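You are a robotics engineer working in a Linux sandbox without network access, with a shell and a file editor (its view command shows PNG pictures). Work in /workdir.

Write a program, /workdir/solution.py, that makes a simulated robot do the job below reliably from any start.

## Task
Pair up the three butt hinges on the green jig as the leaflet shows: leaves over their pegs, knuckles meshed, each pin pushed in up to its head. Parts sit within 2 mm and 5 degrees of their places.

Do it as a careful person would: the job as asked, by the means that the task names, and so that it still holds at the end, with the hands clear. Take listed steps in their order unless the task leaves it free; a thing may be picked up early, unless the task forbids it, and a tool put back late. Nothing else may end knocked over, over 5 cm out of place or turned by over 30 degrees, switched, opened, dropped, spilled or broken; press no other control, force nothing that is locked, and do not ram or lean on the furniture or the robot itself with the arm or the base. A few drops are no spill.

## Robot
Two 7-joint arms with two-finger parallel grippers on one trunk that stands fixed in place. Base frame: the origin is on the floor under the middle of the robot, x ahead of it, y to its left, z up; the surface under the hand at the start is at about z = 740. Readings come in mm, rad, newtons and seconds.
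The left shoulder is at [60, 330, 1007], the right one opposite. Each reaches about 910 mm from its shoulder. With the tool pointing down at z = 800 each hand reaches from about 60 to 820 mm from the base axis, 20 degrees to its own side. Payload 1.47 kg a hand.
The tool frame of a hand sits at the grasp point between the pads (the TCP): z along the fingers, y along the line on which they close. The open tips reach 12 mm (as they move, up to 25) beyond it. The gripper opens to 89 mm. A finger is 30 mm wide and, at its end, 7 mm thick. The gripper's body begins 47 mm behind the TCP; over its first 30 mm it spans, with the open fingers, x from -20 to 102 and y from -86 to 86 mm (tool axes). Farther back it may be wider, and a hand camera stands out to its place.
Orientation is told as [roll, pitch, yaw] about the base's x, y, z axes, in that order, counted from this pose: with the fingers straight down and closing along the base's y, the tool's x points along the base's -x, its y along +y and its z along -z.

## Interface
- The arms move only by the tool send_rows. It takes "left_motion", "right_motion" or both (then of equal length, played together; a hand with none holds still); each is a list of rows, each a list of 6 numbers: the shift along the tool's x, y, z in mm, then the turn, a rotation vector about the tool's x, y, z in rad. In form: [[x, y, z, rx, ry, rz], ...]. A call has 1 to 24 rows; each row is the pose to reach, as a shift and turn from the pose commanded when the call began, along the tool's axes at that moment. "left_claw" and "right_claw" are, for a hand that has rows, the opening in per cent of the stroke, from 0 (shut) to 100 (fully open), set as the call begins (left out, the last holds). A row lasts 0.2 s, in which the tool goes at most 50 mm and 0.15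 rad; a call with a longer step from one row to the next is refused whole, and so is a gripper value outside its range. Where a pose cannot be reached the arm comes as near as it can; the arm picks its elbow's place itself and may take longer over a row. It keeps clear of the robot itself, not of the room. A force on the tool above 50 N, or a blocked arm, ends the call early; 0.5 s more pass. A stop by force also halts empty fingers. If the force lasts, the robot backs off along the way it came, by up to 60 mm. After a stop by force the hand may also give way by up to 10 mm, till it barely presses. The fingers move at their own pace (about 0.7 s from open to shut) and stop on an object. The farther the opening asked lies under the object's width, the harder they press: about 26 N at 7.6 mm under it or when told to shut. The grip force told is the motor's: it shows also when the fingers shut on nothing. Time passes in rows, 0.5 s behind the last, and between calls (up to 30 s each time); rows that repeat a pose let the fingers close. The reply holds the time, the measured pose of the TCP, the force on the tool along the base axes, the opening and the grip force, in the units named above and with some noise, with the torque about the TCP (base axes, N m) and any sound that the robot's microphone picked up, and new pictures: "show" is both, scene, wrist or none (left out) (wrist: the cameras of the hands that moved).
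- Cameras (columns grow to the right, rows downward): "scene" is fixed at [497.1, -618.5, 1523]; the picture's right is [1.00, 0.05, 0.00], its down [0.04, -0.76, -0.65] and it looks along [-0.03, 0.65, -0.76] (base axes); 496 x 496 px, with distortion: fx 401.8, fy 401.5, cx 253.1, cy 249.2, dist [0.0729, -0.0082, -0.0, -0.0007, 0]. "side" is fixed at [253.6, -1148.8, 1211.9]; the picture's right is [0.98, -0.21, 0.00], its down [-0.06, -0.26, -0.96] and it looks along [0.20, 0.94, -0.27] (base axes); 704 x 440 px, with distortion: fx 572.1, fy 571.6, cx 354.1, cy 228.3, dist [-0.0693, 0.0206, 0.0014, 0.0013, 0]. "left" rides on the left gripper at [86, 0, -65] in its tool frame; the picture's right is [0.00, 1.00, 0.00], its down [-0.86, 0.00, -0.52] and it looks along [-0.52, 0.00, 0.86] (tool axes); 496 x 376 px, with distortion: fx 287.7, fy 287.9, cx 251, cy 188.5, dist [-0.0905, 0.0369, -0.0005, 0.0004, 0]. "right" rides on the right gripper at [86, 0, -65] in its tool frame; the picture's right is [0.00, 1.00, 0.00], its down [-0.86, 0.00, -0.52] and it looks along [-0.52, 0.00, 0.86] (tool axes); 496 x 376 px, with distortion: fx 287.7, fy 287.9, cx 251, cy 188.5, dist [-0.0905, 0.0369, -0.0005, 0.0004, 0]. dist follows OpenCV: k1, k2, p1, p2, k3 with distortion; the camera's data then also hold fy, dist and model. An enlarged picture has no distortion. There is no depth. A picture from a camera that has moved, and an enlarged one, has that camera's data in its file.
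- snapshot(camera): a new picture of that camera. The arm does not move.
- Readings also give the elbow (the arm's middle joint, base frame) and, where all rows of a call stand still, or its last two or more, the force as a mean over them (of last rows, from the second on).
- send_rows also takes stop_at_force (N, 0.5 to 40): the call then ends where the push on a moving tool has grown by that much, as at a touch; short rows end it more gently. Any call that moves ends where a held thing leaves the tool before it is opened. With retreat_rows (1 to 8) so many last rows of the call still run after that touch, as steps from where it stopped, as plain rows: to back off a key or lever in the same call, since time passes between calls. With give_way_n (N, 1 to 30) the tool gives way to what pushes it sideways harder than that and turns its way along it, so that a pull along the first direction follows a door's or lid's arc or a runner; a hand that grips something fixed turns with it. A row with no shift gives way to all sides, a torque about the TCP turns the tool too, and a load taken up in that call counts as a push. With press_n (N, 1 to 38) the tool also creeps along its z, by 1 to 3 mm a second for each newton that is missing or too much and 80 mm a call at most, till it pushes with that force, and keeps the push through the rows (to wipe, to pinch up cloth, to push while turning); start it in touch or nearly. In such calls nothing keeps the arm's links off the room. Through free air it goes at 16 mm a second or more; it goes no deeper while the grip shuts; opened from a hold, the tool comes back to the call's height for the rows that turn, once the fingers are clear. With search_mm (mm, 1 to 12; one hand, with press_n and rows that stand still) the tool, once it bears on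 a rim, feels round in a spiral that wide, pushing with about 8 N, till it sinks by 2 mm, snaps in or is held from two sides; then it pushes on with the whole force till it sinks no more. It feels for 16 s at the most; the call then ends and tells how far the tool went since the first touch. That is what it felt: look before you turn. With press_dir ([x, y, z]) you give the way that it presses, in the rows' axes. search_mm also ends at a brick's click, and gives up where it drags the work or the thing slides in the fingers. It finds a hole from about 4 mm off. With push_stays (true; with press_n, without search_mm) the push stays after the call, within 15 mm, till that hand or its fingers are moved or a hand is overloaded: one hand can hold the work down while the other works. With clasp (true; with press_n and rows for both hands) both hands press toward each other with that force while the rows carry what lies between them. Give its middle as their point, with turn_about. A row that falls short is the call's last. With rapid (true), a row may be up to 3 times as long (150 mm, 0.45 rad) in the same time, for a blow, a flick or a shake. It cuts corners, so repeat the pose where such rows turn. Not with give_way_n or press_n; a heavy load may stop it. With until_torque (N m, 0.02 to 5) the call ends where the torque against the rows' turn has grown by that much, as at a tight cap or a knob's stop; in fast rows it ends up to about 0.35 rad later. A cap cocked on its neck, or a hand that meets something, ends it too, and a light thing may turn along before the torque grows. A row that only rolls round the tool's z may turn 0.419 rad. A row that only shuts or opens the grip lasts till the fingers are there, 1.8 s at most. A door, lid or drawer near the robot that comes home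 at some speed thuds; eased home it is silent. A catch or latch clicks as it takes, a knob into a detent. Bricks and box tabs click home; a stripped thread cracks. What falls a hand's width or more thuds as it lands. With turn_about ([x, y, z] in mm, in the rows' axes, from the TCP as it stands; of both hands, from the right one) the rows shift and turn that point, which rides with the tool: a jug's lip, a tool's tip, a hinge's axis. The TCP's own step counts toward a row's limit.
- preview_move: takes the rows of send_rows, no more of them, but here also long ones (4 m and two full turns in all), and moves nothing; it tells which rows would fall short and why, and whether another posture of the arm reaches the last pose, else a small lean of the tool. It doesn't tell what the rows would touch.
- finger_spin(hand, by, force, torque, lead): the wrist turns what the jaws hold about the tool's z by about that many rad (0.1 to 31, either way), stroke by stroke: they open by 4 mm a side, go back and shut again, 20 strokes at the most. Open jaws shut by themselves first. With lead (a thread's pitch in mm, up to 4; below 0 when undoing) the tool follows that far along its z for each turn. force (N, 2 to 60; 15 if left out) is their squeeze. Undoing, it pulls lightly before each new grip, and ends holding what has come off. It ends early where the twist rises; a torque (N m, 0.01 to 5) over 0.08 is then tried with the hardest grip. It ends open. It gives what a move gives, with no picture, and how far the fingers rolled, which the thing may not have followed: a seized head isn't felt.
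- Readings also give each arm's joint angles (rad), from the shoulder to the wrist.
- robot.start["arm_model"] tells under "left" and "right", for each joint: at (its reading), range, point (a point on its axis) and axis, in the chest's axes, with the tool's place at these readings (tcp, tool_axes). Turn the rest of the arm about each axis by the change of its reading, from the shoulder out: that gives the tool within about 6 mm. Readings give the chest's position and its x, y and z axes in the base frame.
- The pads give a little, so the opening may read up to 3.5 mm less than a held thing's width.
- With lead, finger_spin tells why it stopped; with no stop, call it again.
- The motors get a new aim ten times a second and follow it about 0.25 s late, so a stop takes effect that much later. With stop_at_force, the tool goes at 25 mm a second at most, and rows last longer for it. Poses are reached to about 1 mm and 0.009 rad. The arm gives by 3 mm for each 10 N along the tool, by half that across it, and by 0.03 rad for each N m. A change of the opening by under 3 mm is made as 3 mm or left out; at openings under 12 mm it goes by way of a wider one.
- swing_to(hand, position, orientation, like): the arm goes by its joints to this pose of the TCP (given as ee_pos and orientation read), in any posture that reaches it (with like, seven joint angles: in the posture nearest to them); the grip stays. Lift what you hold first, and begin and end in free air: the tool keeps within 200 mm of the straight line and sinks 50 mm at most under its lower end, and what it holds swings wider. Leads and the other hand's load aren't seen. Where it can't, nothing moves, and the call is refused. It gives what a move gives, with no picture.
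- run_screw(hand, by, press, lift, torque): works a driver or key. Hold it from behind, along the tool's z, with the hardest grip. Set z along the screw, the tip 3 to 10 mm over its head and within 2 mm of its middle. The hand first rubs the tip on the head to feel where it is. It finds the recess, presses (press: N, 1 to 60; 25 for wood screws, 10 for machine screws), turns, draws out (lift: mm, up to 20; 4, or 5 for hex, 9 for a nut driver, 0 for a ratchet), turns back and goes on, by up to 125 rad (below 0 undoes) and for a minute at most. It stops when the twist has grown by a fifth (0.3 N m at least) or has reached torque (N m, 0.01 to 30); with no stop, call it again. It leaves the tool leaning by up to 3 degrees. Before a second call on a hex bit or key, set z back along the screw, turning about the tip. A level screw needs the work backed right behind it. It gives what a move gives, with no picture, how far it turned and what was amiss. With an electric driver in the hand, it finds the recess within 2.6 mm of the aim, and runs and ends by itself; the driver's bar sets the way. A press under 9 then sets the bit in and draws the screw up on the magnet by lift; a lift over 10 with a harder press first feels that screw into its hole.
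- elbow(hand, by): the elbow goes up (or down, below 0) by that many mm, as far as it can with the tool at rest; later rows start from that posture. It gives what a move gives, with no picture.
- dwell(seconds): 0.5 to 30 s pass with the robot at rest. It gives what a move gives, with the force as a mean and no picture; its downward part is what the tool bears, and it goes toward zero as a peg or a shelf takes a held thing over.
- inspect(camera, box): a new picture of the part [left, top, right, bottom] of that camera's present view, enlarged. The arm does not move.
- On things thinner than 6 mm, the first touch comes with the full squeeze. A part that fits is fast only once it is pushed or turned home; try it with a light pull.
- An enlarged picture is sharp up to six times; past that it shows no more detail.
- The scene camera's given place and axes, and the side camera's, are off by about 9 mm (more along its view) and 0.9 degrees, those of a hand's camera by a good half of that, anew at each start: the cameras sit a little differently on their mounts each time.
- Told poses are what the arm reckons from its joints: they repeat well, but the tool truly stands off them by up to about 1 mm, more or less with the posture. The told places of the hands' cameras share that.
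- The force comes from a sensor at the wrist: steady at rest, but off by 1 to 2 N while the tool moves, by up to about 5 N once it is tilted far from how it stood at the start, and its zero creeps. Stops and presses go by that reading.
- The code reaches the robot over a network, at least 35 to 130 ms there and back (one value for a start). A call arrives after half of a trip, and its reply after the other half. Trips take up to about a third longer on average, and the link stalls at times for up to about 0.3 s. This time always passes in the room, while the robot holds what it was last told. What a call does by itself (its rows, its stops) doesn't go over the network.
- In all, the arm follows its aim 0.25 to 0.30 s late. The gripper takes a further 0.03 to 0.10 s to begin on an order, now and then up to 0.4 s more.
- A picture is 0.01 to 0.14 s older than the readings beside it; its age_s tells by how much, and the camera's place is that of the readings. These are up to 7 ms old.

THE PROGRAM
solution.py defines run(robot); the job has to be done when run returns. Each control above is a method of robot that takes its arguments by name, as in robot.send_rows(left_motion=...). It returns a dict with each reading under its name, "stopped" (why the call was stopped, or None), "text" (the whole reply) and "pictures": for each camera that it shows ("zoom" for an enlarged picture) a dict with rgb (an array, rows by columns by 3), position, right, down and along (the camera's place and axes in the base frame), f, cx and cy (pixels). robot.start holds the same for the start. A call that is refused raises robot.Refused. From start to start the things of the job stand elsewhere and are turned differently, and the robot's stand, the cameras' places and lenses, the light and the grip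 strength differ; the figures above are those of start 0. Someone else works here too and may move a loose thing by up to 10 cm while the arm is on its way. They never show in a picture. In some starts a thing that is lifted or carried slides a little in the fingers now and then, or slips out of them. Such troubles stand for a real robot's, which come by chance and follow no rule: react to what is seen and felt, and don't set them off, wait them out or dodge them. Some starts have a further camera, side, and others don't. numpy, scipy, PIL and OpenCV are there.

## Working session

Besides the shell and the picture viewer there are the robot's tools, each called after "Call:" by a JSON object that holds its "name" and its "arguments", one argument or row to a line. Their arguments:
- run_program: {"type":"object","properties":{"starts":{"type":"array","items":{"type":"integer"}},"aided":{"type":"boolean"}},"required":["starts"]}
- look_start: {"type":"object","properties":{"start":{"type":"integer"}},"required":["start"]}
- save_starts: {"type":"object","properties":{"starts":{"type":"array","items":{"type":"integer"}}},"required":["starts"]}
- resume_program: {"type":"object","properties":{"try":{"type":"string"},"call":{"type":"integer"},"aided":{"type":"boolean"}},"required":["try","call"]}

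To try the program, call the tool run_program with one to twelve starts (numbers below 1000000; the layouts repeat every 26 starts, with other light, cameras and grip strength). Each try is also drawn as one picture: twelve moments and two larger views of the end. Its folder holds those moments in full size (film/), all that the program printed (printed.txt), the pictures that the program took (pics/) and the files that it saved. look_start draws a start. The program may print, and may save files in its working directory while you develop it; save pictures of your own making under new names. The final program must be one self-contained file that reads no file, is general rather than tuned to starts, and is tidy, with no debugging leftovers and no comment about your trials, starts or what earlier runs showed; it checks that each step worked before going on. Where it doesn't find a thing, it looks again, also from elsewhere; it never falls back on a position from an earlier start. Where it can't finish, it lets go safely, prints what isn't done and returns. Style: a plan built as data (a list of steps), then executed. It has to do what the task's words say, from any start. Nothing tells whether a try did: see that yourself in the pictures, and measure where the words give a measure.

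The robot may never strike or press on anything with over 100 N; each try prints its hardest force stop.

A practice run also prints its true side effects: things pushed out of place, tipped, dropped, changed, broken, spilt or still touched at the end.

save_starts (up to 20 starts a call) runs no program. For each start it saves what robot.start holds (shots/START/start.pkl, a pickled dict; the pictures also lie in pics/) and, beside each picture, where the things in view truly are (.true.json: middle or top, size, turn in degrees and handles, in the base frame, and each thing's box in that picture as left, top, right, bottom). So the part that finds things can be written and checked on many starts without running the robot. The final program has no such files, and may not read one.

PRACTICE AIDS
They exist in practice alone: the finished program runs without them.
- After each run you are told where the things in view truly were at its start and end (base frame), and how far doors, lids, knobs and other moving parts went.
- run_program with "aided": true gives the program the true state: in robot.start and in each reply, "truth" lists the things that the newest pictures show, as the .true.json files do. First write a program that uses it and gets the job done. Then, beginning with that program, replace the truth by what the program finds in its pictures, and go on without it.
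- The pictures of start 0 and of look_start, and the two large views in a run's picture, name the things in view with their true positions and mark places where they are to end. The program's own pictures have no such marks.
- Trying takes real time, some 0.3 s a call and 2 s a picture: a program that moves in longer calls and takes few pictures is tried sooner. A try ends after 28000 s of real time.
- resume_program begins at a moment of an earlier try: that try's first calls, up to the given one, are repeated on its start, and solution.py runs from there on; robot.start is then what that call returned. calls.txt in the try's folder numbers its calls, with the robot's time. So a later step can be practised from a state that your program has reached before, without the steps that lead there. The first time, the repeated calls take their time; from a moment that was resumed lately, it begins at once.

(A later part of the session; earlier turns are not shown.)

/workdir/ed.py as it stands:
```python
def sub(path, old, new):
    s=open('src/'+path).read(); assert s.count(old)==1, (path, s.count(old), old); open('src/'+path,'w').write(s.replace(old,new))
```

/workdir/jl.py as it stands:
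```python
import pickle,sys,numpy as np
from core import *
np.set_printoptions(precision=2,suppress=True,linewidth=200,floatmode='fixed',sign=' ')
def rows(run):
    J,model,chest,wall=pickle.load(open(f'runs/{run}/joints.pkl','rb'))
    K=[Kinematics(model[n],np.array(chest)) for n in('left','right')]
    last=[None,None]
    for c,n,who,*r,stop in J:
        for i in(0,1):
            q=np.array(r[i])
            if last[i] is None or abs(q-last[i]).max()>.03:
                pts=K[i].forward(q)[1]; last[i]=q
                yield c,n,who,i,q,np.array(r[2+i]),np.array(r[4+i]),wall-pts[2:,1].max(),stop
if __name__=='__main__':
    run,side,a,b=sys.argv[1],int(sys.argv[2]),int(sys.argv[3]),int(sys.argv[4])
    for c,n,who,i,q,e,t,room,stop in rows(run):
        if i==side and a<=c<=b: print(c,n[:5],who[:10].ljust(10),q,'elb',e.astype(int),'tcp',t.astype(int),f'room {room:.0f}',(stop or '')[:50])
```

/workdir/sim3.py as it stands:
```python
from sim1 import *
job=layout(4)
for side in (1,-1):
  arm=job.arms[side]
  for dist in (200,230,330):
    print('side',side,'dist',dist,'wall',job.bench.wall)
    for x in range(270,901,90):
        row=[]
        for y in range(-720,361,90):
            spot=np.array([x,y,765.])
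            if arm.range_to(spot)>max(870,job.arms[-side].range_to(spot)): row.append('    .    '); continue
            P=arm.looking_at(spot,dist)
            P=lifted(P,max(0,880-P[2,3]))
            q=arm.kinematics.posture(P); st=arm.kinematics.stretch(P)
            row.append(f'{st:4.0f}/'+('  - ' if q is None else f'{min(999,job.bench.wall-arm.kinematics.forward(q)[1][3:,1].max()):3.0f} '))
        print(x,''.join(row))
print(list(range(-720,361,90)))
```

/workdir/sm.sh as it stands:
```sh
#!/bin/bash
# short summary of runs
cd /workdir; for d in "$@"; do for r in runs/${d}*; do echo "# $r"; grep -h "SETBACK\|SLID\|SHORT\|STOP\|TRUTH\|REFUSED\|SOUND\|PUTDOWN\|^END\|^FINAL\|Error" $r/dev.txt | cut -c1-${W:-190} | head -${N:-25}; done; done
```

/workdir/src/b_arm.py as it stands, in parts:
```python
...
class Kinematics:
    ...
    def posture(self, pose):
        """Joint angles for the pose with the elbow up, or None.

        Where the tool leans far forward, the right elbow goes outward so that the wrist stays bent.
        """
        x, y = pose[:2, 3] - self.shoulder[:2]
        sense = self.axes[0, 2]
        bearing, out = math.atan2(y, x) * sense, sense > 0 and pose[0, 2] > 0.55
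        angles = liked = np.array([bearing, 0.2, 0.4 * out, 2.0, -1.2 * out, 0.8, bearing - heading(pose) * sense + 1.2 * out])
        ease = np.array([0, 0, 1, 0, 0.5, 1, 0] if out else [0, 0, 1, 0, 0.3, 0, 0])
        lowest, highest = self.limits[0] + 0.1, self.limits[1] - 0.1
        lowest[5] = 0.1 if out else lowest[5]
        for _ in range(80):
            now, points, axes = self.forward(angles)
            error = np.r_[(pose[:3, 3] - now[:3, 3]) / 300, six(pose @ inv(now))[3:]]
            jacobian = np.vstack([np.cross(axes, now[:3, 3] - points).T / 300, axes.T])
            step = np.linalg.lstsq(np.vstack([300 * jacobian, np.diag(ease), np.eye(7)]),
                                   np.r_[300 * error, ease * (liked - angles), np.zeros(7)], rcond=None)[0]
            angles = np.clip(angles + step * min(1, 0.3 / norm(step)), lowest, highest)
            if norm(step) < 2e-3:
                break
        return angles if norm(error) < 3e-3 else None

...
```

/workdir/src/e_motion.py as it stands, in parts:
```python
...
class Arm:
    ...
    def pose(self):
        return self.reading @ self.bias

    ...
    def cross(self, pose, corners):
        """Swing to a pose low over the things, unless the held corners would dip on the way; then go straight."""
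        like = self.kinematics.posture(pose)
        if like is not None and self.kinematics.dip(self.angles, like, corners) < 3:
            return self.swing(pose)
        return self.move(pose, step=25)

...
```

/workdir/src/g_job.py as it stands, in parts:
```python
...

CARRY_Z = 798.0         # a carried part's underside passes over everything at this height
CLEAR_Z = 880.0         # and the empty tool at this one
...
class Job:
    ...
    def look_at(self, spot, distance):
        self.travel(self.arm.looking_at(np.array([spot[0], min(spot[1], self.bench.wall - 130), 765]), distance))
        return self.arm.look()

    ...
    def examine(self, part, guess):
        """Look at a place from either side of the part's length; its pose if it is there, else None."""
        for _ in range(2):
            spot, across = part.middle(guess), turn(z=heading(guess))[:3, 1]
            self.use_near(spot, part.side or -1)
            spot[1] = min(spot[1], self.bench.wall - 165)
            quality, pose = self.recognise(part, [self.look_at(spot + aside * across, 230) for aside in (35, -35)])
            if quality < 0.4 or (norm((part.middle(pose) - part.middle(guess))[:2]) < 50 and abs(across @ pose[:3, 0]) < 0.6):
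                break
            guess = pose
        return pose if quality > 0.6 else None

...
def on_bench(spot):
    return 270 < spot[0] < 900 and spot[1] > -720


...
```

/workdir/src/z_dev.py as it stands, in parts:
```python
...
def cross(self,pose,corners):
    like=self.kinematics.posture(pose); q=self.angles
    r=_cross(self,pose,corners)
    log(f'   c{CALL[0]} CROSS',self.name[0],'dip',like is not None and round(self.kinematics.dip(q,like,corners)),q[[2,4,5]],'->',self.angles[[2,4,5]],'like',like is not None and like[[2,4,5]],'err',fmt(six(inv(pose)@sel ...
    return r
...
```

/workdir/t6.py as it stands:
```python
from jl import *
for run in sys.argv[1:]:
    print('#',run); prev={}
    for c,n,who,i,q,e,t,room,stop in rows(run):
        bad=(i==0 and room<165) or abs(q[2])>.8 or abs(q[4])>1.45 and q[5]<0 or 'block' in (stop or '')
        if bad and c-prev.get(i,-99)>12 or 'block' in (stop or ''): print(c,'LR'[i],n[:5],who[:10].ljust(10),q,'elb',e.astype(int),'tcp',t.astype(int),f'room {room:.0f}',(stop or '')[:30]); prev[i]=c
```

```bash
cd /workdir && python - <<'E'
from ed import sub
sub('b_arm.py','''        Where the tool leans far forward, the right elbow goes outward so that the wrist stays bent.
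''','''        Where the tool leans far forward, the right elbow goes outward so that the wrist stays bent.
        The left elbow keeps on the inner side of its shoulder, away from the wall.
''')
sub('b_arm.py','''            step = np.linalg.lstsq(np.vstack([300 * jacobian, np.diag(ease), np.eye(7)]),
                                   np.r_[300 * error, ease * (liked - angles), np.zeros(7)], rcond=None)[0]
''','''            beyond = max(0, points[3, 1] - abs(self.shoulder[1]))
            leftward = np.r_[np.cross(axes[:3], points[3] - points[:3])[:, 1], np.zeros(4)] * (beyond > 0)
            step = np.linalg.lstsq(np.vstack([300 * jacobian, np.diag(ease), 0.03 * leftward, np.eye(7)]),
                                   np.r_[300 * error, ease * (liked - angles), -0.03 * beyond, np.zeros(7)], rcond=None)[0]
''')
sub('g_job.py','self.bench.wall - 130','self.bench.wall - 145')
sub('g_job.py','self.bench.wall - 165','self.bench.wall - 180')
sub('g_job.py','270 < spot[0] < 900 and spot[1] > -720','270 < spot[0] < 880 and spot[1] > -720')
E
./mk.sh src/z_dev.py; python sim3.py | head -27; python sim1.py | grep three
```

```text
side 1 dist 200 wall 489.0
270     .        .        .     706/  -  617/428  529/362  444/292  364/218  290/149  227/153  238/156  263/158  259/129 
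360     .        .        .     705/  -  620/431  536/367  456/302  381/236  313/174  257/154  216/156  210/158  212/129 
450     .        .        .        .     632/436  552/376  477/315  407/256  346/204  295/166  259/157  238/158  235/129 
540     .        .        .        .     647/441  577/385  506/329  442/276  386/228  340/192  307/170  289/162  287/129 
630     .        .        .        .        .     603/395  543/343  483/293  432/248  391/211  361/184  345/166  343/129 
720     .        .        .        .        .        .     577/355  531/308  484/264  447/226  420/195  405/175  403/129 
810     .        .        .        .        .        .        .     568/319  535/276  507/238  483/205  470/195  468/129 
900     .        .        .        .        .        .        .        .     586/283  552/344  535/279  525/207  524/129 
side 1 dist 230 wall 489.0
270     .        .        .     706/  -  617/428  531/358  448/285  369/208  299/147  241/154  258/157  284/158  281/129 
360     .        .        .     704/  -  620/430  537/364  458/296  385/228  321/166  269/154  232/156  229/158  232/129 
450     .        .        .        .     631/435  551/373  477/310  410/250  351/197  304/160  270/157  252/158  249/129 
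540     .        .        .        .     643/440  575/384  505/326  442/271  388/223  345/187  314/167  297/160  294/129 
630     .        .        .        .        .     598/394  539/342  481/290  431/245  391/208  363/182  347/166  345/129 
720     .        .        .        .        .        .     570/354  526/307  480/262  443/224  417/193  403/172  401/129 
810     .        .        .        .        .        .        .     558/318  527/275  501/237  477/203  464/194  462/129 
900     .        .        .        .        .        .        .        .     574/283  539/348  523/277  514/206  513/ 55 
side 1 dist 330 wall 489.0
270     .        .        .     720/  -  636/424  555/336  479/254  411/174  354/153  312/156  347/157  380/159  377/129 
360     .        .        .     712/  -  634/424  556/341  486/265  423/194  371/153  333/156  308/157  314/158  318/129 
450     .        .        .        .     639/430  565/351  499/280  440/217  392/167  356/156  332/157  320/158  319/129 
540     .        .        .        .     640/434  581/364  517/298  463/240  417/194  383/165  360/158  347/159  346/129 
630     .        .        .        .        .     591/376  542/316  489/262  446/218  413/187  390/169  378/162  377/129 
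720     .        .        .        .        .        .     555/332  522/282  480/239  448/205  426/182  414/167  413/129 
810     .        .        .        .        .        .        .     528/298  507/255  489/220  468/192  456/171  455/129 
900     .        .        .        .        .        .        .        .     530/269  494/227  482/280  477/208  476/129 
steel three  dip   0 low 792 up  15 room 259 easel 30 [-0.17  0.69  0.14] [ 0.51  0.08  0.32]
brass three  dip   0 low 792 up  13 room 263 easel 30 [-0.09  1.12  0.29] [ 0.57 -0.22  0.23]
black three  dip   0 low 793 up  24 room 261 easel 30 [-0.15  1.21  0.16] [ 0.69 -0.31  0.36]
steel three  dip   0 low 792 up   0 room 276 easel 30 [ 0.29 -0.88  0.32] [ 0.53 -0.12  0.19]
brass three  dip   0 low 792 up  13 room 221 easel 30 [ 0.04 -1.15  0.13] [ 0.63 -0.27  0.29]
black three  dip   0 low 793 up  12 room 245 easel 30 [ 0.15 -1.01  0.23] [ 0.78 -0.32  0.44]
steel three  dip   0 low 792 up   5 room 235 easel 30 [ 0.30 -0.85  0.25] [ 0.71 -0.13  0.33]
brass three  dip   0 low 792 up  19 room 177 easel 30 [ 0.09 -1.07  0.06] [ 0.84 -0.22  0.46]
black three  dip   0 low 793 up  21 room 203 easel 30 [ 0.18 -0.97  0.16] [ 1.08 -0.24  0.68]
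steel three  dip   2 low 790 up   0 room 225 easel 30 [ 0.56  0.71  0.47] [ 0.76  0.04  0.36]
brass three  dip  17 low 781 up   0 room 108 easel 30 [ 0.82  0.75  0.81] [ 0.91 -0.13  0.69]
black three  dip   7 low 785 up   0 room 157 easel 30 [ 0.66  0.84  0.65] [ 1.00 -0.16  0.57]
steel three  dip   0 low 792 up   0 room 228 easel 30 [ 0.53  0.18  0.19] [ 0.66 -0.06  0.28]
brass three  dip   0 low 792 up   0 room 125 easel 30 [ 0.52  0.72  0.32] [ 0.76 -0.19  0.38]
black three  dip   0 low 793 up   1 room 197 easel 30 [ 0.51  0.41  0.22] [ 0.93 -0.24  0.54]
steel three  dip   0 low 792 up   0 room 197 easel 30 [ 0.55  0.12  0.20] [ 0.71 -0.13  0.33]
brass three  dip   0 low 792 up   1 room 128 easel 30 [ 0.52  0.54  0.27] [ 0.84 -0.22  0.46]
black three  dip   1 low 792 up   1 room 172 easel 30 [ 0.52  0.30  0.21] [ 1.08 -0.24  0.68]
steel three  dip   0 low 792 up  15 room 240 easel 30 [-0.02  1.20 -0.03] [ 0.53 -0.12  0.19]
brass three  dip   0 low 792 up  15 room 220 easel 30 [-0.04  1.17  0.20] [ 0.63 -0.27  0.29]
black three  dip   0 low 793 up  24 room 226 easel 30 [-0.06  1.23  0.08] [ 0.78 -0.32  0.44]
```

```bash
cd /workdir && python - <<'E'
from ed import sub
sub('b_arm.py','''max(0, points[3, 1] - abs(self.shoulder[1]))''','''max(0, points[3, 1] - max(abs(self.shoulder[1]), pose[1, 3]))''')
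sub('b_arm.py','''The left elbow keeps on the inner side of its shoulder, away from the wall.''','''The left elbow comes no nearer to the wall than its shoulder or its hand.''')
sub('g_job.py','CARRY_Z = 798.0','CARRY_Z = 802.0')
sub('e_motion.py','corners) < 3:','corners) < 4:')
E
./mk.sh src/z_dev.py; python sim1.py | grep three | sed -n 10,15p; grep -n "SETBACK\|SEAT\|RECOG\|seat_offset" runs/023_start2/dev.txt | sed -n '/c2[23]/,$p' | head -30
```

```text
steel three  dip   2 low 794 up   0 room 225 easel 30 [ 0.55  0.71  0.48] [ 0.75  0.04  0.36]
brass three  dip   5 low 797 up   0 room 108 easel 30 [ 0.76  0.32  0.69] [ 0.90 -0.13  0.70]
black three  dip   3 low 794 up   0 room 157 easel 30 [ 0.64  0.58  0.56] [ 0.99 -0.16  0.58]
steel three  dip   0 low 796 up   0 room 228 easel 30 [ 0.52  0.18  0.20] [ 0.65 -0.06  0.29]
brass three  dip   0 low 796 up   1 room 125 easel 30 [ 0.51  0.49  0.27] [ 0.75 -0.18  0.39]
black three  dip   0 low 797 up   1 room 197 easel 30 [ 0.50  0.40  0.23] [ 0.92 -0.24  0.55]
196:  SEAT c235 black three-knuckle leaf [0.2 -0.4 0.0|-49 -14 1] truth-est [ 0.2  0.6 -0.2] yaw 0 tilt 0
197:SETBACK c235 lay the black two-knuckle leaf over its pegs : Setback the black three-knuckle leaf is not in its place
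206:  RECOG c242 black three-knuckle leaf q 0.38 (651 -145 778 h-1 p-2 r-4) truth-est [ 0.9 36.2 -3.6] yaw 1 tilt 0
219:  RECOG c248 black three-knuckle leaf q 0.49 (651 -144 793 h0 p-2 r-8) truth-est [  1.2  35.4 -16.7] yaw -0 tilt 0
227:  RECOG c252 black three-knuckle leaf q 0.38 (651 -74 785 h-178 p5 r-11) truth-est [ 0.6 -7.2 -8.2] yaw 178 tilt 0
235:  RECOG c256 black three-knuckle leaf q 0.49 (652 -146 773 h0 p0 r-1) truth-est [-0.  38.3  0.7] yaw -0 tilt 0
246:  RECOG c264 black three-knuckle leaf q 0.39 (646 -144 793 h0 p-4 r-2) truth-est [  5.2  35.7 -18.4] yaw -0 tilt 0
254:  RECOG c270 black three-knuckle leaf q 0.37 (651 -144 779 h-1 p-3 r-5) truth-est [ 0.7 36.  -4. ] yaw 1 tilt 0
256:  RECOG c280 black three-knuckle leaf q 0.00 False 
257:  RECOG c286 black three-knuckle leaf q 0.00 False 
262:  RECOG c290 black three-knuckle leaf q 0.00 False 
263:  RECOG c294 black three-knuckle leaf q 0.00 False 
265:  RECOG c302 black three-knuckle leaf q 0.00 False 
269:  RECOG c306 black three-knuckle leaf q 0.12 (1001 382 784 h-92 p2 r-6) truth-est [-362.5 -476.9   -8.4] yaw 92 tilt 0
270:  RECOG c310 black three-knuckle leaf q 0.00 False 
275:  RECOG c316 black three-knuckle leaf q 0.00 False 
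280:  RECOG c320 black three-knuckle leaf q 0.00 False 
285:  RECOG c324 black three-knuckle leaf q 0.00 False 
286:SETBACK c324 lay the black three-knuckle leaf over its pegs : Setback it is not to be seen
292:  RECOG c328 black three-knuckle leaf q 0.00 False 
304:  RECOG c334 black three-knuckle leaf q 0.47 (650 -145 794 h0 p-2 r-8) truth-est [  1.5  35.8 -18.3] yaw -0 tilt 0
312:  RECOG c338 black three-knuckle leaf q 0.36 (649 -145 780 h-0 p-0 r-2) truth-est [ 2.4 36.4 -6. ] yaw 0 tilt 0
320:  RECOG c342 black three-knuckle leaf q 0.54 (652 -147 774 h0 p0 r-1) truth-est [-0.  38.6  0.6] yaw -0 tilt 0
330:  RECOG c350 black three-knuckle leaf q 0.38 (647 -145 791 h-0 p-6 r-10) truth-est [  4.2  36.1 -14.9] yaw 0 tilt 0
332:  RECOG c362 black three-knuckle leaf q 0.00 False 
333:  RECOG c368 black three-knuckle leaf q 0.00 False 
334:  RECOG c372 black three-knuckle leaf q 0.00 False 
336:  RECOG c380 black three-knuckle leaf q 0.00 False 
340:  RECOG c384 black three-knuckle leaf q 0.15 (1000 341 785 h-86 p-4 r-4) truth-est [-361.  -436.7  -10.2] yaw 86 tilt 0
341:  RECOG c388 black three-knuckle leaf q 0.00 False 
```

Call:
{"name": "run_program", "arguments": {
  "starts": [2,4,6],
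  "aided": true
}}

```text
start 2: the program ran to its end; ended at 497 s after 327 calls; force stops 0; side effects: none; picture: runs/024_start2/film.png
truly, at the start (base frame, mm): steel three-knuckle leaf middle [535.0, 74.0, 768.0], turned 111.0 degrees; steel two-knuckle leaf middle [490.0, -315.0, 768.0], turned -124.0 degrees; steel button-head pin middle [692.0, -271.0, 765.0], turned -81.0 degrees; brass three-knuckle leaf middle [485.0, 208.0, 768.0], turned 111.0 degrees; brass two-knuckle leaf middle [450.0, -374.0, 768.0], turned -124.0 degrees; brass button-head pin middle [694.0, -321.0, 765.0], turned -81.0 degrees; black three-knuckle leaf middle [510.0, 141.0, 768.0], turned 111.0 degrees; black two-knuckle leaf middle [531.0, -255.0, 768.0], turned -124.0 degrees; black button-head pin middle [696.0, -372.0, 765.0], turned -81.0 degrees; parts board middle [510.0, 141.0, 751.0], turned -69.0 degrees; parts board middle [490.0, -315.0, 751.0], turned -124.0 degrees
truly, at the end (base frame, mm): steel three-knuckle leaf middle [664.0, 104.0, 780.0], turned 90.0 degrees; steel two-knuckle leaf middle [664.0, 72.0, 780.0], turned -90.0 degrees; steel button-head pin middle [657.0, 88.0, 780.0], turned -90.0 degrees; brass three-knuckle leaf middle [658.0, 5.0, 780.0], turned 90.0 degrees; brass two-knuckle leaf middle [658.0, -24.0, 780.0], turned -90.0 degrees; brass button-head pin middle [651.0, -10.0, 780.0], turned -90.0 degrees; black three-knuckle leaf middle [652.0, -95.0, 780.0], turned 91.0 degrees; black two-knuckle leaf middle [652.0, -121.0, 780.0], turned -90.0 degrees; black button-head pin middle [646.0, -108.0, 780.0], turned -90.0 degrees; parts board middle [490.0, -315.0, 751.0], turned -124.0 degrees; parts board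 middle [510.0, 141.0, 751.0], turned -69.0 degrees; grooved roller middle [529.0, -550.0, 748.0], turned -90.0 degrees; pin cradle middle [692.0, -321.0, 752.0], turned -81.0 degrees; grooved roller middle [514.0, -625.0, 748.0], turned -90.0 degrees; grooved roller middle [599.0, -595.0, 748.0], turned -90.0 degrees
All three hinges are paired up.

start 4: the program ran to its end; ended at 558 s after 355 calls; force stops 0; side effects: none; picture: runs/024_start4/film.png
truly, at the start (base frame, mm): steel three-knuckle leaf middle [518.0, 31.0, 768.0], turned 100.0 degrees; steel two-knuckle leaf middle [453.0, -242.0, 768.0], turned -96.0 degrees; steel button-head pin middle [672.0, -284.0, 765.0], turned -64.0 degrees; brass three-knuckle leaf middle [493.0, 173.0, 768.0], turned 100.0 degrees; brass two-knuckle leaf middle [446.0, -313.0, 768.0], turned -96.0 degrees; brass button-head pin middle [688.0, -332.0, 765.0], turned -64.0 degrees; black three-knuckle leaf middle [505.0, 102.0, 768.0], turned 100.0 degrees; black two-knuckle leaf middle [460.0, -170.0, 768.0], turned -96.0 degrees; black button-head pin middle [705.0, -379.0, 765.0], turned -64.0 degrees; parts board middle [453.0, -242.0, 751.0], turned -96.0 degrees; parts board middle [505.0, 102.0, 751.0], turned -80.0 degrees; pin cradle middle [686.0, -332.0, 752.0], turned -64.0 degrees; grooved roller middle [579.0, -600.0, 748.0], turned -90.0 degrees
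truly, at the end (base frame, mm): steel three-knuckle leaf middle [714.0, 54.0, 780.0], turned 90.0 degrees; steel two-knuckle leaf middle [714.0, 22.0, 780.0], turned -90.0 degrees; steel button-head pin middle [708.0, 38.0, 780.0], turned -90.0 degrees; brass three-knuckle leaf middle [708.0, -45.0, 780.0], turned 90.0 degrees; brass two-knuckle leaf middle [708.0, -75.0, 780.0], turned -90.0 degrees; brass button-head pin middle [701.0, -60.0, 780.0], turned -90.0 degrees; black three-knuckle leaf middle [702.0, -145.0, 780.0], turned 90.0 degrees; black two-knuckle leaf middle [702.0, -171.0, 780.0], turned -90.0 degrees; black button-head pin middle [695.0, -158.0, 780.0], turned -90.0 degrees; parts board middle [453.0, -242.0, 751.0], turned -96.0 degrees; parts board middle [505.0, 102.0, 751.0], turned -80.0 degrees; grooved roller middle [579.0, -600.0, 748.0], turned -90.0 degrees; pin cradle middle [686.0, -332.0, 752.0], turned -64.0 degrees; grooved roller middle [564.0, -675.0, 748.0], turned -90.0 degrees
Could not lay the black three-knuckle leaf over its pegs: the black three-knuckle leaf is not in its place.
All three hinges are paired up.

start 6: the program ran to its end; ended at 547 s after 363 calls; force stops 0; side effects: none; picture: runs/024_start6/film.png
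truly, at the start (base frame, mm): steel three-knuckle leaf middle [699.0, 252.0, 768.0], turned 93.0 degrees; steel two-knuckle leaf middle [505.0, -233.0, 768.0], turned -81.0 degrees; steel button-head pin middle [675.0, -241.0, 765.0], turned -80.0 degrees; brass three-knuckle leaf middle [691.0, 396.0, 768.0], turned 93.0 degrees; brass two-knuckle leaf middle [516.0, -304.0, 768.0], turned -81.0 degrees; brass button-head pin middle [678.0, -292.0, 765.0], turned -80.0 degrees; black three-knuckle leaf middle [695.0, 324.0, 768.0], turned 93.0 degrees; black two-knuckle leaf middle [495.0, -162.0, 768.0], turned -81.0 degrees; black button-head pin middle [682.0, -342.0, 765.0], turned -80.0 degrees; parts board middle [505.0, -233.0, 751.0], turned -81.0 degrees; parts board middle [695.0, 324.0, 751.0], turned -87.0 degrees
truly, at the end (base frame, mm): steel three-knuckle leaf middle [714.0, 104.0, 780.0], turned 90.0 degrees; steel two-knuckle leaf middle [714.0, 72.0, 780.0], turned -91.0 degrees; steel button-head pin middle [707.0, 88.0, 780.0], turned -90.0 degrees; brass three-knuckle leaf middle [708.0, 5.0, 780.0], turned 91.0 degrees; brass two-knuckle leaf middle [708.0, -25.0, 780.0], turned -90.0 degrees; brass button-head pin middle [702.0, -10.0, 780.0], turned -90.0 degrees; black three-knuckle leaf middle [702.0, -95.0, 780.0], turned 91.0 degrees; black two-knuckle leaf middle [702.0, -121.0, 780.0], turned -90.0 degrees; black button-head pin middle [696.0, -108.0, 780.0], turned -90.0 degrees; parts board middle [505.0, -233.0, 751.0], turned -81.0 degrees; grooved roller middle [579.0, -550.0, 748.0], turned -90.0 degrees; pin cradle middle [676.0, -292.0, 752.0], turned -79.0 degrees; parts board middle [695.0, 324.0, 751.0], turned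 -87.0 degrees; grooved roller middle [564.0, -625.0, 748.0], turned -90.0 degrees
Could not lay the black three-knuckle leaf over its pegs: the black three-knuckle leaf is not in its place.
All three hinges are paired up.
```

```bash
cd /workdir && ./sm.sh 024; python t6.py 024_start2 024_start4 024_start6 | cut -c1-150 | head -30; grep -h CROSS runs/024_start[246]/dev.txt | cut -c1-170; grep -h "SEAT.*three" runs/024_start[246]/dev.txt | cut -c1-130
```

```text
# runs/024_start2
  HELD c73 [-0.2 -0.6 -0.4|6 51 15] sups 90 61 60 truth-est [ 0.5  0.5 -0.5] yaw 0 tilt 3 SLID
   TRUTH c119 steel button-head pin [646.0, 88.0, 780.0] -90.0 -> [655.0, 88.0, 780.0] -90.0 tilt 11
   TRUTH c215 brass button-head pin [641.0, -10.0, 780.0] -90.0 -> [649.0, -10.0, 780.0] -90.0 tilt 11
   TRUTH c311 black button-head pin [635.0, -108.0, 780.0] -90.0 -> [643.0, -108.0, 780.0] -90.0 tilt 11
   c312 push_home r [ 578.  -108.2  794.3] err [-2.6 0.4 0.6|-1 -5 -2] F [0.1, 0.4, 1.2] gap 0.0 stopped in row 7 (right hand): the force on the tool changed by as much as was asked; the  SH
END calls 327 t 496.9 cpu 47
FINAL 0.7 0.7 0.7 1.2 1.2 0.8 0.9 1.0 1.5
# runs/024_start4
   REFUSED swing_to it found no way there; nothing moved
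   TRUTH c119 steel button-head pin [696.0, 38.0, 780.0] -90.0 -> [704.0, 38.0, 780.0] -90.0 tilt 11
   TRUTH c120 steel button-head pin [704.0, 38.0, 780.0] -90.0 -> [708.0, 38.0, 780.0] -90.0 tilt 11
   c146 lower_leaf l [705.1 -42.9 800.1] err [-0.1 -0.1 1.8|-0 -1 3] F [-0.3, 0.0, -1.2] gap 41.2 stopped in row 16 (left hand): the force on the tool changed by as much as was asked; the  S
   TRUTH c215 brass button-head pin [691.0, -60.0, 780.0] -90.0 -> [698.0, -60.0, 780.0] -90.0 tilt 11
   c216 push_home r [627.8 -60.6 792.4] err [-2.9 -0.3 -0.1|-5 -3 -3] F [-1.6, -0.7, 0.1] gap 0.0 stopped in row 7 (right hand): the force on the tool changed by as much as was asked; the  S
SETBACK c248 lay the black three-knuckle leaf over its pegs : Setback the black three-knuckle leaf is not in its place
   TRUTH c338 black button-head pin [684.0, -158.0, 780.0] -90.0 -> [692.0, -158.0, 780.0] -90.0 tilt 11
END calls 354 t 557.5 cpu 54
FINAL 0.6 0.6 0.7 1.0 0.6 0.7 0.8 0.8 0.8
# runs/024_start6
   c76 lower_leaf r [701.1  68.5 800.8] err [-0.0 0.3 0.4|1 5 5] F [-0.1, -0.5, 0.0] gap 44.5 stopped in row 13 (right hand): the force on the tool changed by as much as was asked; the SHORT
   TRUTH c119 steel button-head pin [696.0, 88.0, 780.0] -90.0 -> [706.0, 88.0, 780.0] -90.0 tilt 11
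   SLIDE c195 carry_over brass button-head pin [ 0.3 -0.3 -3.2] tilt 11 -> 12 at [601.0, -12.0, 805.0] gap 12.9
  HELD c198 [0.5 -0.7 -0.3|-1 58 9] sups 90 89 84 truth-est [ 0.   0.2 -0.6] yaw -1 tilt 12 SLID
   TRUTH c215 brass button-head pin [691.0, -10.0, 780.0] -90.0 -> [699.0, -10.0, 780.0] -90.0 tilt 11
   c216 push_home r [627.6  -9.9 793.1] err [-3.0 0.2 0.1|4 -9 -2] F [-0.2, -0.6, 0.4] gap 0.0 stopped in row 7 (right hand): the force on the tool changed by as much as was asked; the  SHOR
SETBACK c248 lay the black three-knuckle leaf over its pegs : Setback the black three-knuckle leaf is not in its place
   REFUSED swing_to it found no way there; nothing moved
   TRUTH c346 black button-head pin [686.0, -108.0, 780.0] -90.0 -> [693.0, -108.0, 780.0] -90.0 tilt 11
END calls 362 t 547.1 cpu 55
FINAL 0.9 0.9 0.9 1.3 0.9 0.8 1.1 1.1 0.7
# 024_start2
90 R send_ travel     [-0.47  0.35  0.40  2.06 -2.09 -0.08  1.81] elb [ 198 -378 1266] tcp [ 633 -281  879] room 837 
163 R send_ grasp      [-1.30 -0.19  1.13  2.91 -0.52 -0.18  1.02] elb [  96 -285 1299] tcp [ 436 -372  808] room 816 
195 R send_ carry_over [ 1.91  0.77 -1.05  2.35  0.71 -0.03  0.43] elb [  27 -104 1197] tcp [497  -9 827] room 548 
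303 R send_ rise       [ 1.56  0.56 -0.97  2.28  0.98 -0.08 -0.19] elb [ 105 -147 1238] tcp [ 586 -107  879] room 630 
# 024_start4
1 L swing find_jig   [ 0.10 -0.41  0.14  2.29 -0.10  0.73  0.30] elb [  -9  330 1296] tcp [  520   230  1090] room 146 
1 R swing find_jig   [ 1.16 -0.69 -0.85  2.28 -0.51  1.39 -2.60] elb [  33 -492 1255] tcp [ 417 -307 1011] room 795 
28 L swing travel     [ 0.15 -0.38  0.16  2.32 -0.15  0.68  0.41] elb [    0   330  1299] tcp [  520   199  1070] room 142 
57 L swing park       [ 0.04 -0.72  0.10  2.48  0.03  1.08  0.12] elb [ -92  330 1261] tcp [  400   280  1060] room 151 
72 R send_ carry_over [-2.33 -0.82  2.77  1.50  0.29  0.42  0.41] elb [ 244 -163 1171] tcp [ 700   18  826] room 489 
90 R send_ travel     [-1.18  0.53  1.00  2.33 -0.98 -0.09  0.17] elb [ 166 -472 1245] tcp [ 616 -310  879] room 843 
105 R send_ carry      [ 1.79  1.11 -1.04  1.98  1.18  0.18  0.11] elb [  45  -52 1113] tcp [ 555   37  798] room 450 
108 L swing park       [ 0.04 -0.72  0.10  2.48  0.03  1.08  0.12] elb [ -94  332 1262] tcp [  400   279  1060] room 149 
128 L swing travel     [ 0.23 -0.25  0.08  2.65 -0.27  0.38  0.55] elb [   37   331  1304] tcp [ 467  207  899] room 141 
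141 L send_ carry      [ 0.14  0.07  0.09  2.57 -1.01  0.06  1.44] elb [  131   314  1296] tcp [ 490  174  828] room 161 
154 L swing park       [ 0.04 -0.72  0.10  2.48  0.03  1.08  0.12] elb [ -93  331 1262] tcp [  400   280  1060] room 150 
187 R swing travel     [-1.36  0.81  1.18  2.19 -1.20  0.15  0.18] elb [ 154 -541 1193] tcp [ 638 -355  879] room 888 
204 L swing park       [ 0.04 -0.72  0.10  2.48  0.04  1.09  0.12] elb [ -94  331 1261] tcp [  399   279  1060] room 149 
207 R send_ rise       [ 1.50  0.79 -1.00  2.01  1.01  0.12 -0.13] elb [ 121 -105 1194] tcp [637 -60 879] room 539 
224 L swing travel     [ 0.42 -0.14  0.04  2.54 -0.50  0.39  0.90] elb [   69   323  1304] tcp [ 473  136  898] room 141 
277 L swing park       [ 0.04 -0.72  0.10  2.48  0.03  1.08  0.12] elb [ -94  330 1262] tcp [  400   279  1060] room 150 
310 R swing travel     [-1.39  0.94  1.21  2.09 -1.08  0.26 -0.04] elb [ 152 -565 1165] tcp [ 661 -400  880] room 933 
327 L swing park       [ 0.04 -0.72  0.10  2.48  0.03  1.08  0.12] elb [ -93  331 1261] tcp [  400   279  1059] room 150 
# 024_start6
90 R send_ travel     [-0.48  0.31  0.48  2.11 -2.17 -0.04  1.92] elb [ 189 -370 1272] tcp [ 616 -251  879] room 811 
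128 L swing travel     [-0.11  0.22  0.04  2.26  0.49  0.07 -0.56] elb [  174   340  1281] tcp [ 639  396  892] room 144 
141 L send_ carry      [-0.20  0.50  0.09  1.95  0.46  0.28 -0.46] elb [  245   362  1238] tcp [ 689  399  827] room 126 
195 R send_ carry_over [ 1.68  0.75 -0.95  2.25  0.52 -0.06  0.49] elb [  78 -105 1201] tcp [546 -12 827] room 553 
296 R send_ grasp      [-0.28  0.34  0.87  2.52  1.28 -0.30 -0.95] elb [ 195 -326 1272] tcp [ 481 -166  787] room 698 
   c45 CROSS l dip 0 [-0.07 -0.84  0.32] -> [-0.03 -0.11  0.2 ] like [-0.02 -0.11  0.19] err [0.2 -0.0 -0.1|0 2 -4] True
   c72 CROSS r dip 0 [ 0.23 -1.11  0.13] -> [-0.04 -0.3   0.41] like [-0.04 -0.31  0.42] err [0.0 0.2 0.1|1 2 4] True
   c98 CROSS r dip 0 [ 0.66 -2.36  0.1 ] -> [ 0.41 -1.48  0.74] like [ 0.4  -1.46  0.74] err [-0.1 0.0 -0.0|2 2 1] True
   c142 CROSS l dip 0 [ 0.22 -1.13  0.14] -> [-0.05 -0.27  0.28] like [-0.04 -0.28  0.28] err [-0.2 -0.3 0.7|-2 1 -1] True
   c169 CROSS r dip 0 [ 0.56 -0.58 -0.07] -> [-0.04 -0.29  0.26] like [-0.04 -0.28  0.26] err [-0.2 0.5 0.4|-5 3 2] True
   c195 CROSS r dip 68 [-0.25 -0.77 -0.46] -> [-1.05  0.71 -0.03] like [ 0.44 -1.64  0.58] err [0.0 -0.5 0.5|-4 -7 -5] True
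   c238 CROSS l dip 0 [ 0.01 -0.97  0.24] -> [-0.03 -0.32  0.46] like [-0.04 -0.31  0.45] err [-0.2 -0.2 0.3|-1 -4 1] True
   c265 CROSS r dip 0 [ 0.08 -1.03  0.23] -> [-0.01 -0.1   0.15] like [-0.02 -0.11  0.16] err [-0.1 -0.3 -0.2|1 -1 -1] True
   c291 CROSS r dip 44 [ 0.12 -0.77 -0.38] -> [-0.52  1.1  -0.4 ] like [ 0.47 -1.88  0.41] err [-0.2 0.2 0.2|-2 -5 -8] True
   c45 CROSS l dip 0 [-0.09 -0.79  0.25] -> [-0.02 -0.13  0.34] like [-0.02 -0.13  0.34] err [0.3 -0.1 -0.2|-0 2 -5] True
   c72 CROSS r dip 0 [ 0.27  0.21 -0.1 ] -> [2.77 0.29 0.42] like [-0.03 -0.21  0.42] err [0.1 -0.6 -1.7|6 6 1] True
   c98 CROSS r dip 69 [ 0.59 -0.9  -0.29] -> [-1.14  1.16  0.24] like [ 0.44 -1.57  0.64] err [-1.4 0.4 0.4|-1 -1 -2] True
   c142 CROSS l dip 0 [ 0.09 -1.01  0.06] -> [-0.03 -0.22  0.46] like [-0.03 -0.22  0.46] err [-0.1 -0.2 -0.1|-3 4 -1] True
   c169 CROSS r dip 0 [-0.13  0.42  0.11] -> [-0.   -0.03  0.44] like [-0.   -0.02  0.44] err [-0.0 -0.1 0.1|-0 1 -2] True
   c195 CROSS r dip 66 [ 0.86 -1.21 -0.08] -> [-0.8   1.25 -0.15] like [ 0.48 -1.77  0.49] err [-0.3 -0.2 0.1|1 -4 -1] True
   c238 CROSS l dip 0 [-0.05 -0.88  0.17] -> [-0.04 -0.23  0.68] like [-0.03 -0.24  0.67] err [-0.2 -0.3 0.7|1 -2 -1] True
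   c265 CROSS l dip 0 [-0.03 -0.18  0.62] -> [-0.06 -0.2   0.68] like [-0.03 -0.24  0.69] err [0.4 0.1 -0.4|-0 0 -2] True
   c292 CROSS r dip 0 [ 0.54 -1.06  0.01] -> [0.01 0.04 0.21] like [0.01 0.05 0.21] err [0.2 -0.2 0.6|-2 -2 -3] True
   c318 CROSS r dip 63 [ 1.02 -1.2   0.11] -> [-0.4   0.72 -0.42] like [ 0.52 -2.02  0.35] err [0.1 0.3 -0.0|3 2 -1] True
   c45 CROSS l dip 0 [0.04 0.19 0.2 ] -> [-0.01 -0.05  0.28] like [-0.01 -0.05  0.28] err [0.5 -0.4 0.1|1 2 -2] True
   c72 CROSS r dip 0 [-0.05  1.07  0.06] -> [-0.04 -0.21  0.49] like [-0.03 -0.23  0.5 ] err [0.1 -0.7 0.4|3 1 -2] True
   c98 CROSS r dip 0 [ 0.61 -2.37  0.1 ] -> [ 0.42 -1.46  0.71] like [ 0.41 -1.46  0.71] err [-0.5 0.6 0.1|1 -5 -2] True
   c142 CROSS l dip 0 [0.09 0.46 0.28] -> [-0.04 -0.18  0.37] like [-0.03 -0.19  0.38] err [0.4 -1.0 -0.2|-1 1 -2] True
   c169 CROSS r dip 0 [-0.05  1.1   0.16] -> [-0.04 -0.16  0.34] like [-0.03 -0.19  0.34] err [-0.4 0.3 0.2|5 -4 -2] True
   c195 CROSS r dip 76 [-0.35 -0.71 -0.5 ] -> [-0.95  0.52 -0.06] like [ 0.46 -1.65  0.57] err [-0.9 1.8 -0.4|4 -2 -2] True
   c238 CROSS l dip 0 [0.07 0.33 0.23] -> [-0.04 -0.23  0.55] like [-0.03 -0.23  0.55] err [0.1 0.1 -0.0|0 0 1] True
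   c273 CROSS l dip 0 [-0.02 -0.14  0.47] -> [-0.04 -0.22  0.53] like [-0.03 -0.23  0.54] err [-0.7 -0.2 0.2|-3 -0 4] True
   c300 CROSS r dip 0 [ 1.11  1.99 -0.38] -> [ 1.02  1.94 -0.96] like [-0.01 -0.04  0.23] err [1.0 -0.2 0.1|-2 4 1] True
   c326 CROSS r dip 52 [ 0.08 -0.67 -0.41] -> [-0.59  0.87 -0.33] like [ 0.5  -1.88  0.42] err [0.1 0.9 -0.6|1 4 4] True
  SEAT c55 steel three-knuckle leaf [0.2 0.1 0.1|2 1 -1] truth-est [ 0.2 -0.2  0.8] yaw 0 tilt 0
  SEAT c82 steel three-knuckle leaf [-0.1 0.3 -0.2|1 -8 3] truth-est [-0.5  0.9  0.3] yaw 0 tilt 0
  SEAT c114 steel three-knuckle leaf [-0.0 0.2 0.2|8 3 3] truth-est [-0.3  0.6  0.8] yaw 0 tilt 0
  SEAT c125 steel three-knuckle leaf [-0.0 0.1 0.0|17 1 7] truth-est [-0.4  0.7  0.8] yaw 0 tilt 0
  SEAT c152 brass three-knuckle leaf [0.3 -0.3 -1.1|5 -7 3] truth-est [ 0.1 -1.2  0.4] yaw 0 tilt 0
  SEAT c179 brass three-knuckle leaf [0.2 -0.5 -0.9|6 1 5] truth-est [ 0.3 -0.1 -0.2] yaw 0 tilt 0
  SEAT c210 brass three-knuckle leaf [0.4 0.0 -0.6|-1 -2 4] truth-est [ 0.3  1.  -0.2] yaw 0 tilt 0
  SEAT c221 brass three-knuckle leaf [0.4 -0.0 -0.8|2 -5 5] truth-est [ 0.1  0.7 -0.6] yaw 0 tilt 0
  SEAT c248 black three-knuckle leaf [0.3 -0.5 -1.6|-9 -13 0] truth-est [-0.2 -0.7  0. ] yaw 0 tilt 0
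  SEAT c275 black three-knuckle leaf [0.2 -1.0 -0.3|-15 -1 9] truth-est [ 0.1  0.5 -0.5] yaw 0 tilt 0
  SEAT c306 black three-knuckle leaf [0.2 -0.7 -1.0|-34 -5 -0] truth-est [-0.2  0.4 -0.1] yaw 0 tilt 0
  SEAT c317 black three-knuckle leaf [0.1 -0.3 -0.1|-29 -6 9] truth-est [ 0.2  0.3 -0.7] yaw 1 tilt 0
  SEAT c321 steel three-knuckle leaf [0.0 0.2 -0.1|1 -7 5] truth-est [-0.4  0.6  0.7] yaw 0 tilt 0
  SEAT c325 brass three-knuckle leaf [0.3 -0.1 -0.8|16 -3 4] truth-est [ 0.   1.  -0.4] yaw 0 tilt 0
  SEAT c55 steel three-knuckle leaf [-0.4 0.1 0.1|-0 -3 10] truth-est [-0.5  0.9  1.4] yaw 0 tilt 0
  SEAT c82 steel three-knuckle leaf [-0.3 0.0 0.1|12 7 8] truth-est [-0.9  0.8  0.1] yaw 0 tilt 0
  SEAT c114 steel three-knuckle leaf [0.3 0.1 0.3|19 10 7] truth-est [-0.9  0.5  0.7] yaw -0 tilt 0
  SEAT c125 steel three-knuckle leaf [-0.0 -0.0 0.7|16 12 11] truth-est [-0.9  0.6  0.4] yaw 0 tilt 0
  SEAT c152 brass three-knuckle leaf [0.0 -0.3 -0.6|-4 -5 4] truth-est [-0.4  0.1  0.9] yaw 0 tilt 0
  SEAT c179 brass three-knuckle leaf [0.3 -0.2 -0.4|15 6 3] truth-est [-0.5 -0.  -0.1] yaw -0 tilt 0
  SEAT c210 brass three-knuckle leaf [0.1 0.0 -0.1|9 13 1] truth-est [-0.4  0.8  0. ] yaw -0 tilt 0
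  SEAT c221 brass three-knuckle leaf [0.3 0.1 -0.4|12 1 3] truth-est [-0.4  0.9  0.1] yaw -0 tilt 0
  SEAT c248 black three-knuckle leaf [1.1 -0.4 -2.2|-9 -23 5] truth-est [0.3 0.8 0.6] yaw 0 tilt 0
  SEAT c275 black three-knuckle leaf [0.9 -0.3 -1.6|-11 -18 5] truth-est [0.3 0.7 0.5] yaw 0 tilt 0
  SEAT c302 black three-knuckle leaf [0.5 -0.7 -0.2|-38 -18 4] truth-est [-0.4  0.2  0.3] yaw -0 tilt 0
  SEAT c333 black three-knuckle leaf [-0.1 -0.4 -0.5|-17 -9 2] truth-est [-0.2  0.3  0. ] yaw -0 tilt 0
  SEAT c344 black three-knuckle leaf [0.7 -0.4 -0.6|-24 -15 10] truth-est [-0.2  0.2 -0. ] yaw 0 tilt 0
  SEAT c348 steel three-knuckle leaf [0.0 0.1 0.3|15 7 10] truth-est [-0.8  0.6  0.4] yaw 0 tilt 0
  SEAT c352 brass three-knuckle leaf [0.3 0.1 -0.2|15 14 6] truth-est [-0.5  0.9  0.1] yaw -0 tilt 0
  SEAT c55 steel three-knuckle leaf [0.1 -0.1 -0.2|14 -5 -0] truth-est [-0.1  0.1  0.9] yaw -0 tilt 0
  SEAT c82 steel three-knuckle leaf [-0.3 -0.0 -0.0|16 -1 2] truth-est [-0.8  0.3  0.3] yaw 0 tilt 0
  SEAT c114 steel three-knuckle leaf [-0.5 0.1 0.4|10 3 -1] truth-est [-0.5  0.1  0.1] yaw 0 tilt 0
  SEAT c125 steel three-knuckle leaf [-0.2 0.4 0.5|5 4 8] truth-est [-0.6  0.1  0.4] yaw 0 tilt 0
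  SEAT c152 brass three-knuckle leaf [0.2 -0.2 -1.4|13 -10 3] truth-est [-0.5 -0.5 -0.3] yaw -0 tilt 0
  SEAT c179 brass three-knuckle leaf [0.1 -0.3 -0.9|9 -8 5] truth-est [-0.4 -0.5 -0.5] yaw -0 tilt 0
  SEAT c210 brass three-knuckle leaf [-0.1 -0.2 -0.5|2 7 0] truth-est [-0.3 -0.5 -0.3] yaw -0 tilt 0
  SEAT c221 brass three-knuckle leaf [0.4 0.0 -0.8|8 -3 13] truth-est [-0.4  0.5 -0.5] yaw 1 tilt 0
  SEAT c248 black three-knuckle leaf [0.0 -0.2 -0.1|-47 -17 3] truth-est [-0.1 -0.1  0.1] yaw -0 tilt 0
  SEAT c283 black three-knuckle leaf [-0.0 -0.6 -0.6|-34 -25 2] truth-est [-0.4 -0.3  0.3] yaw -0 tilt 0
  SEAT c310 black three-knuckle leaf [0.0 -0.5 -0.5|-12 -16 -1] truth-est [-0.4  0.3  0.1] yaw -0 tilt 0
  SEAT c341 black three-knuckle leaf [0.1 -0.7 -0.4|-9 -6 1] truth-est [-0.3  0.1 -0.1] yaw -0 tilt 0
  SEAT c352 black three-knuckle leaf [0.5 -0.1 -0.8|-37 -17 8] truth-est [-0.5  0.2 -0.1] yaw 1 tilt 0
  SEAT c356 steel three-knuckle leaf [0.0 0.4 -0.3|3 -2 5] truth-est [-0.5  0.3 -0.4] yaw 0 tilt 0
  SEAT c360 brass three-knuckle leaf [0.3 0.1 -1.0|7 -3 12] truth-est [-0.6  1.  -0.6] yaw 1 tilt 0
```

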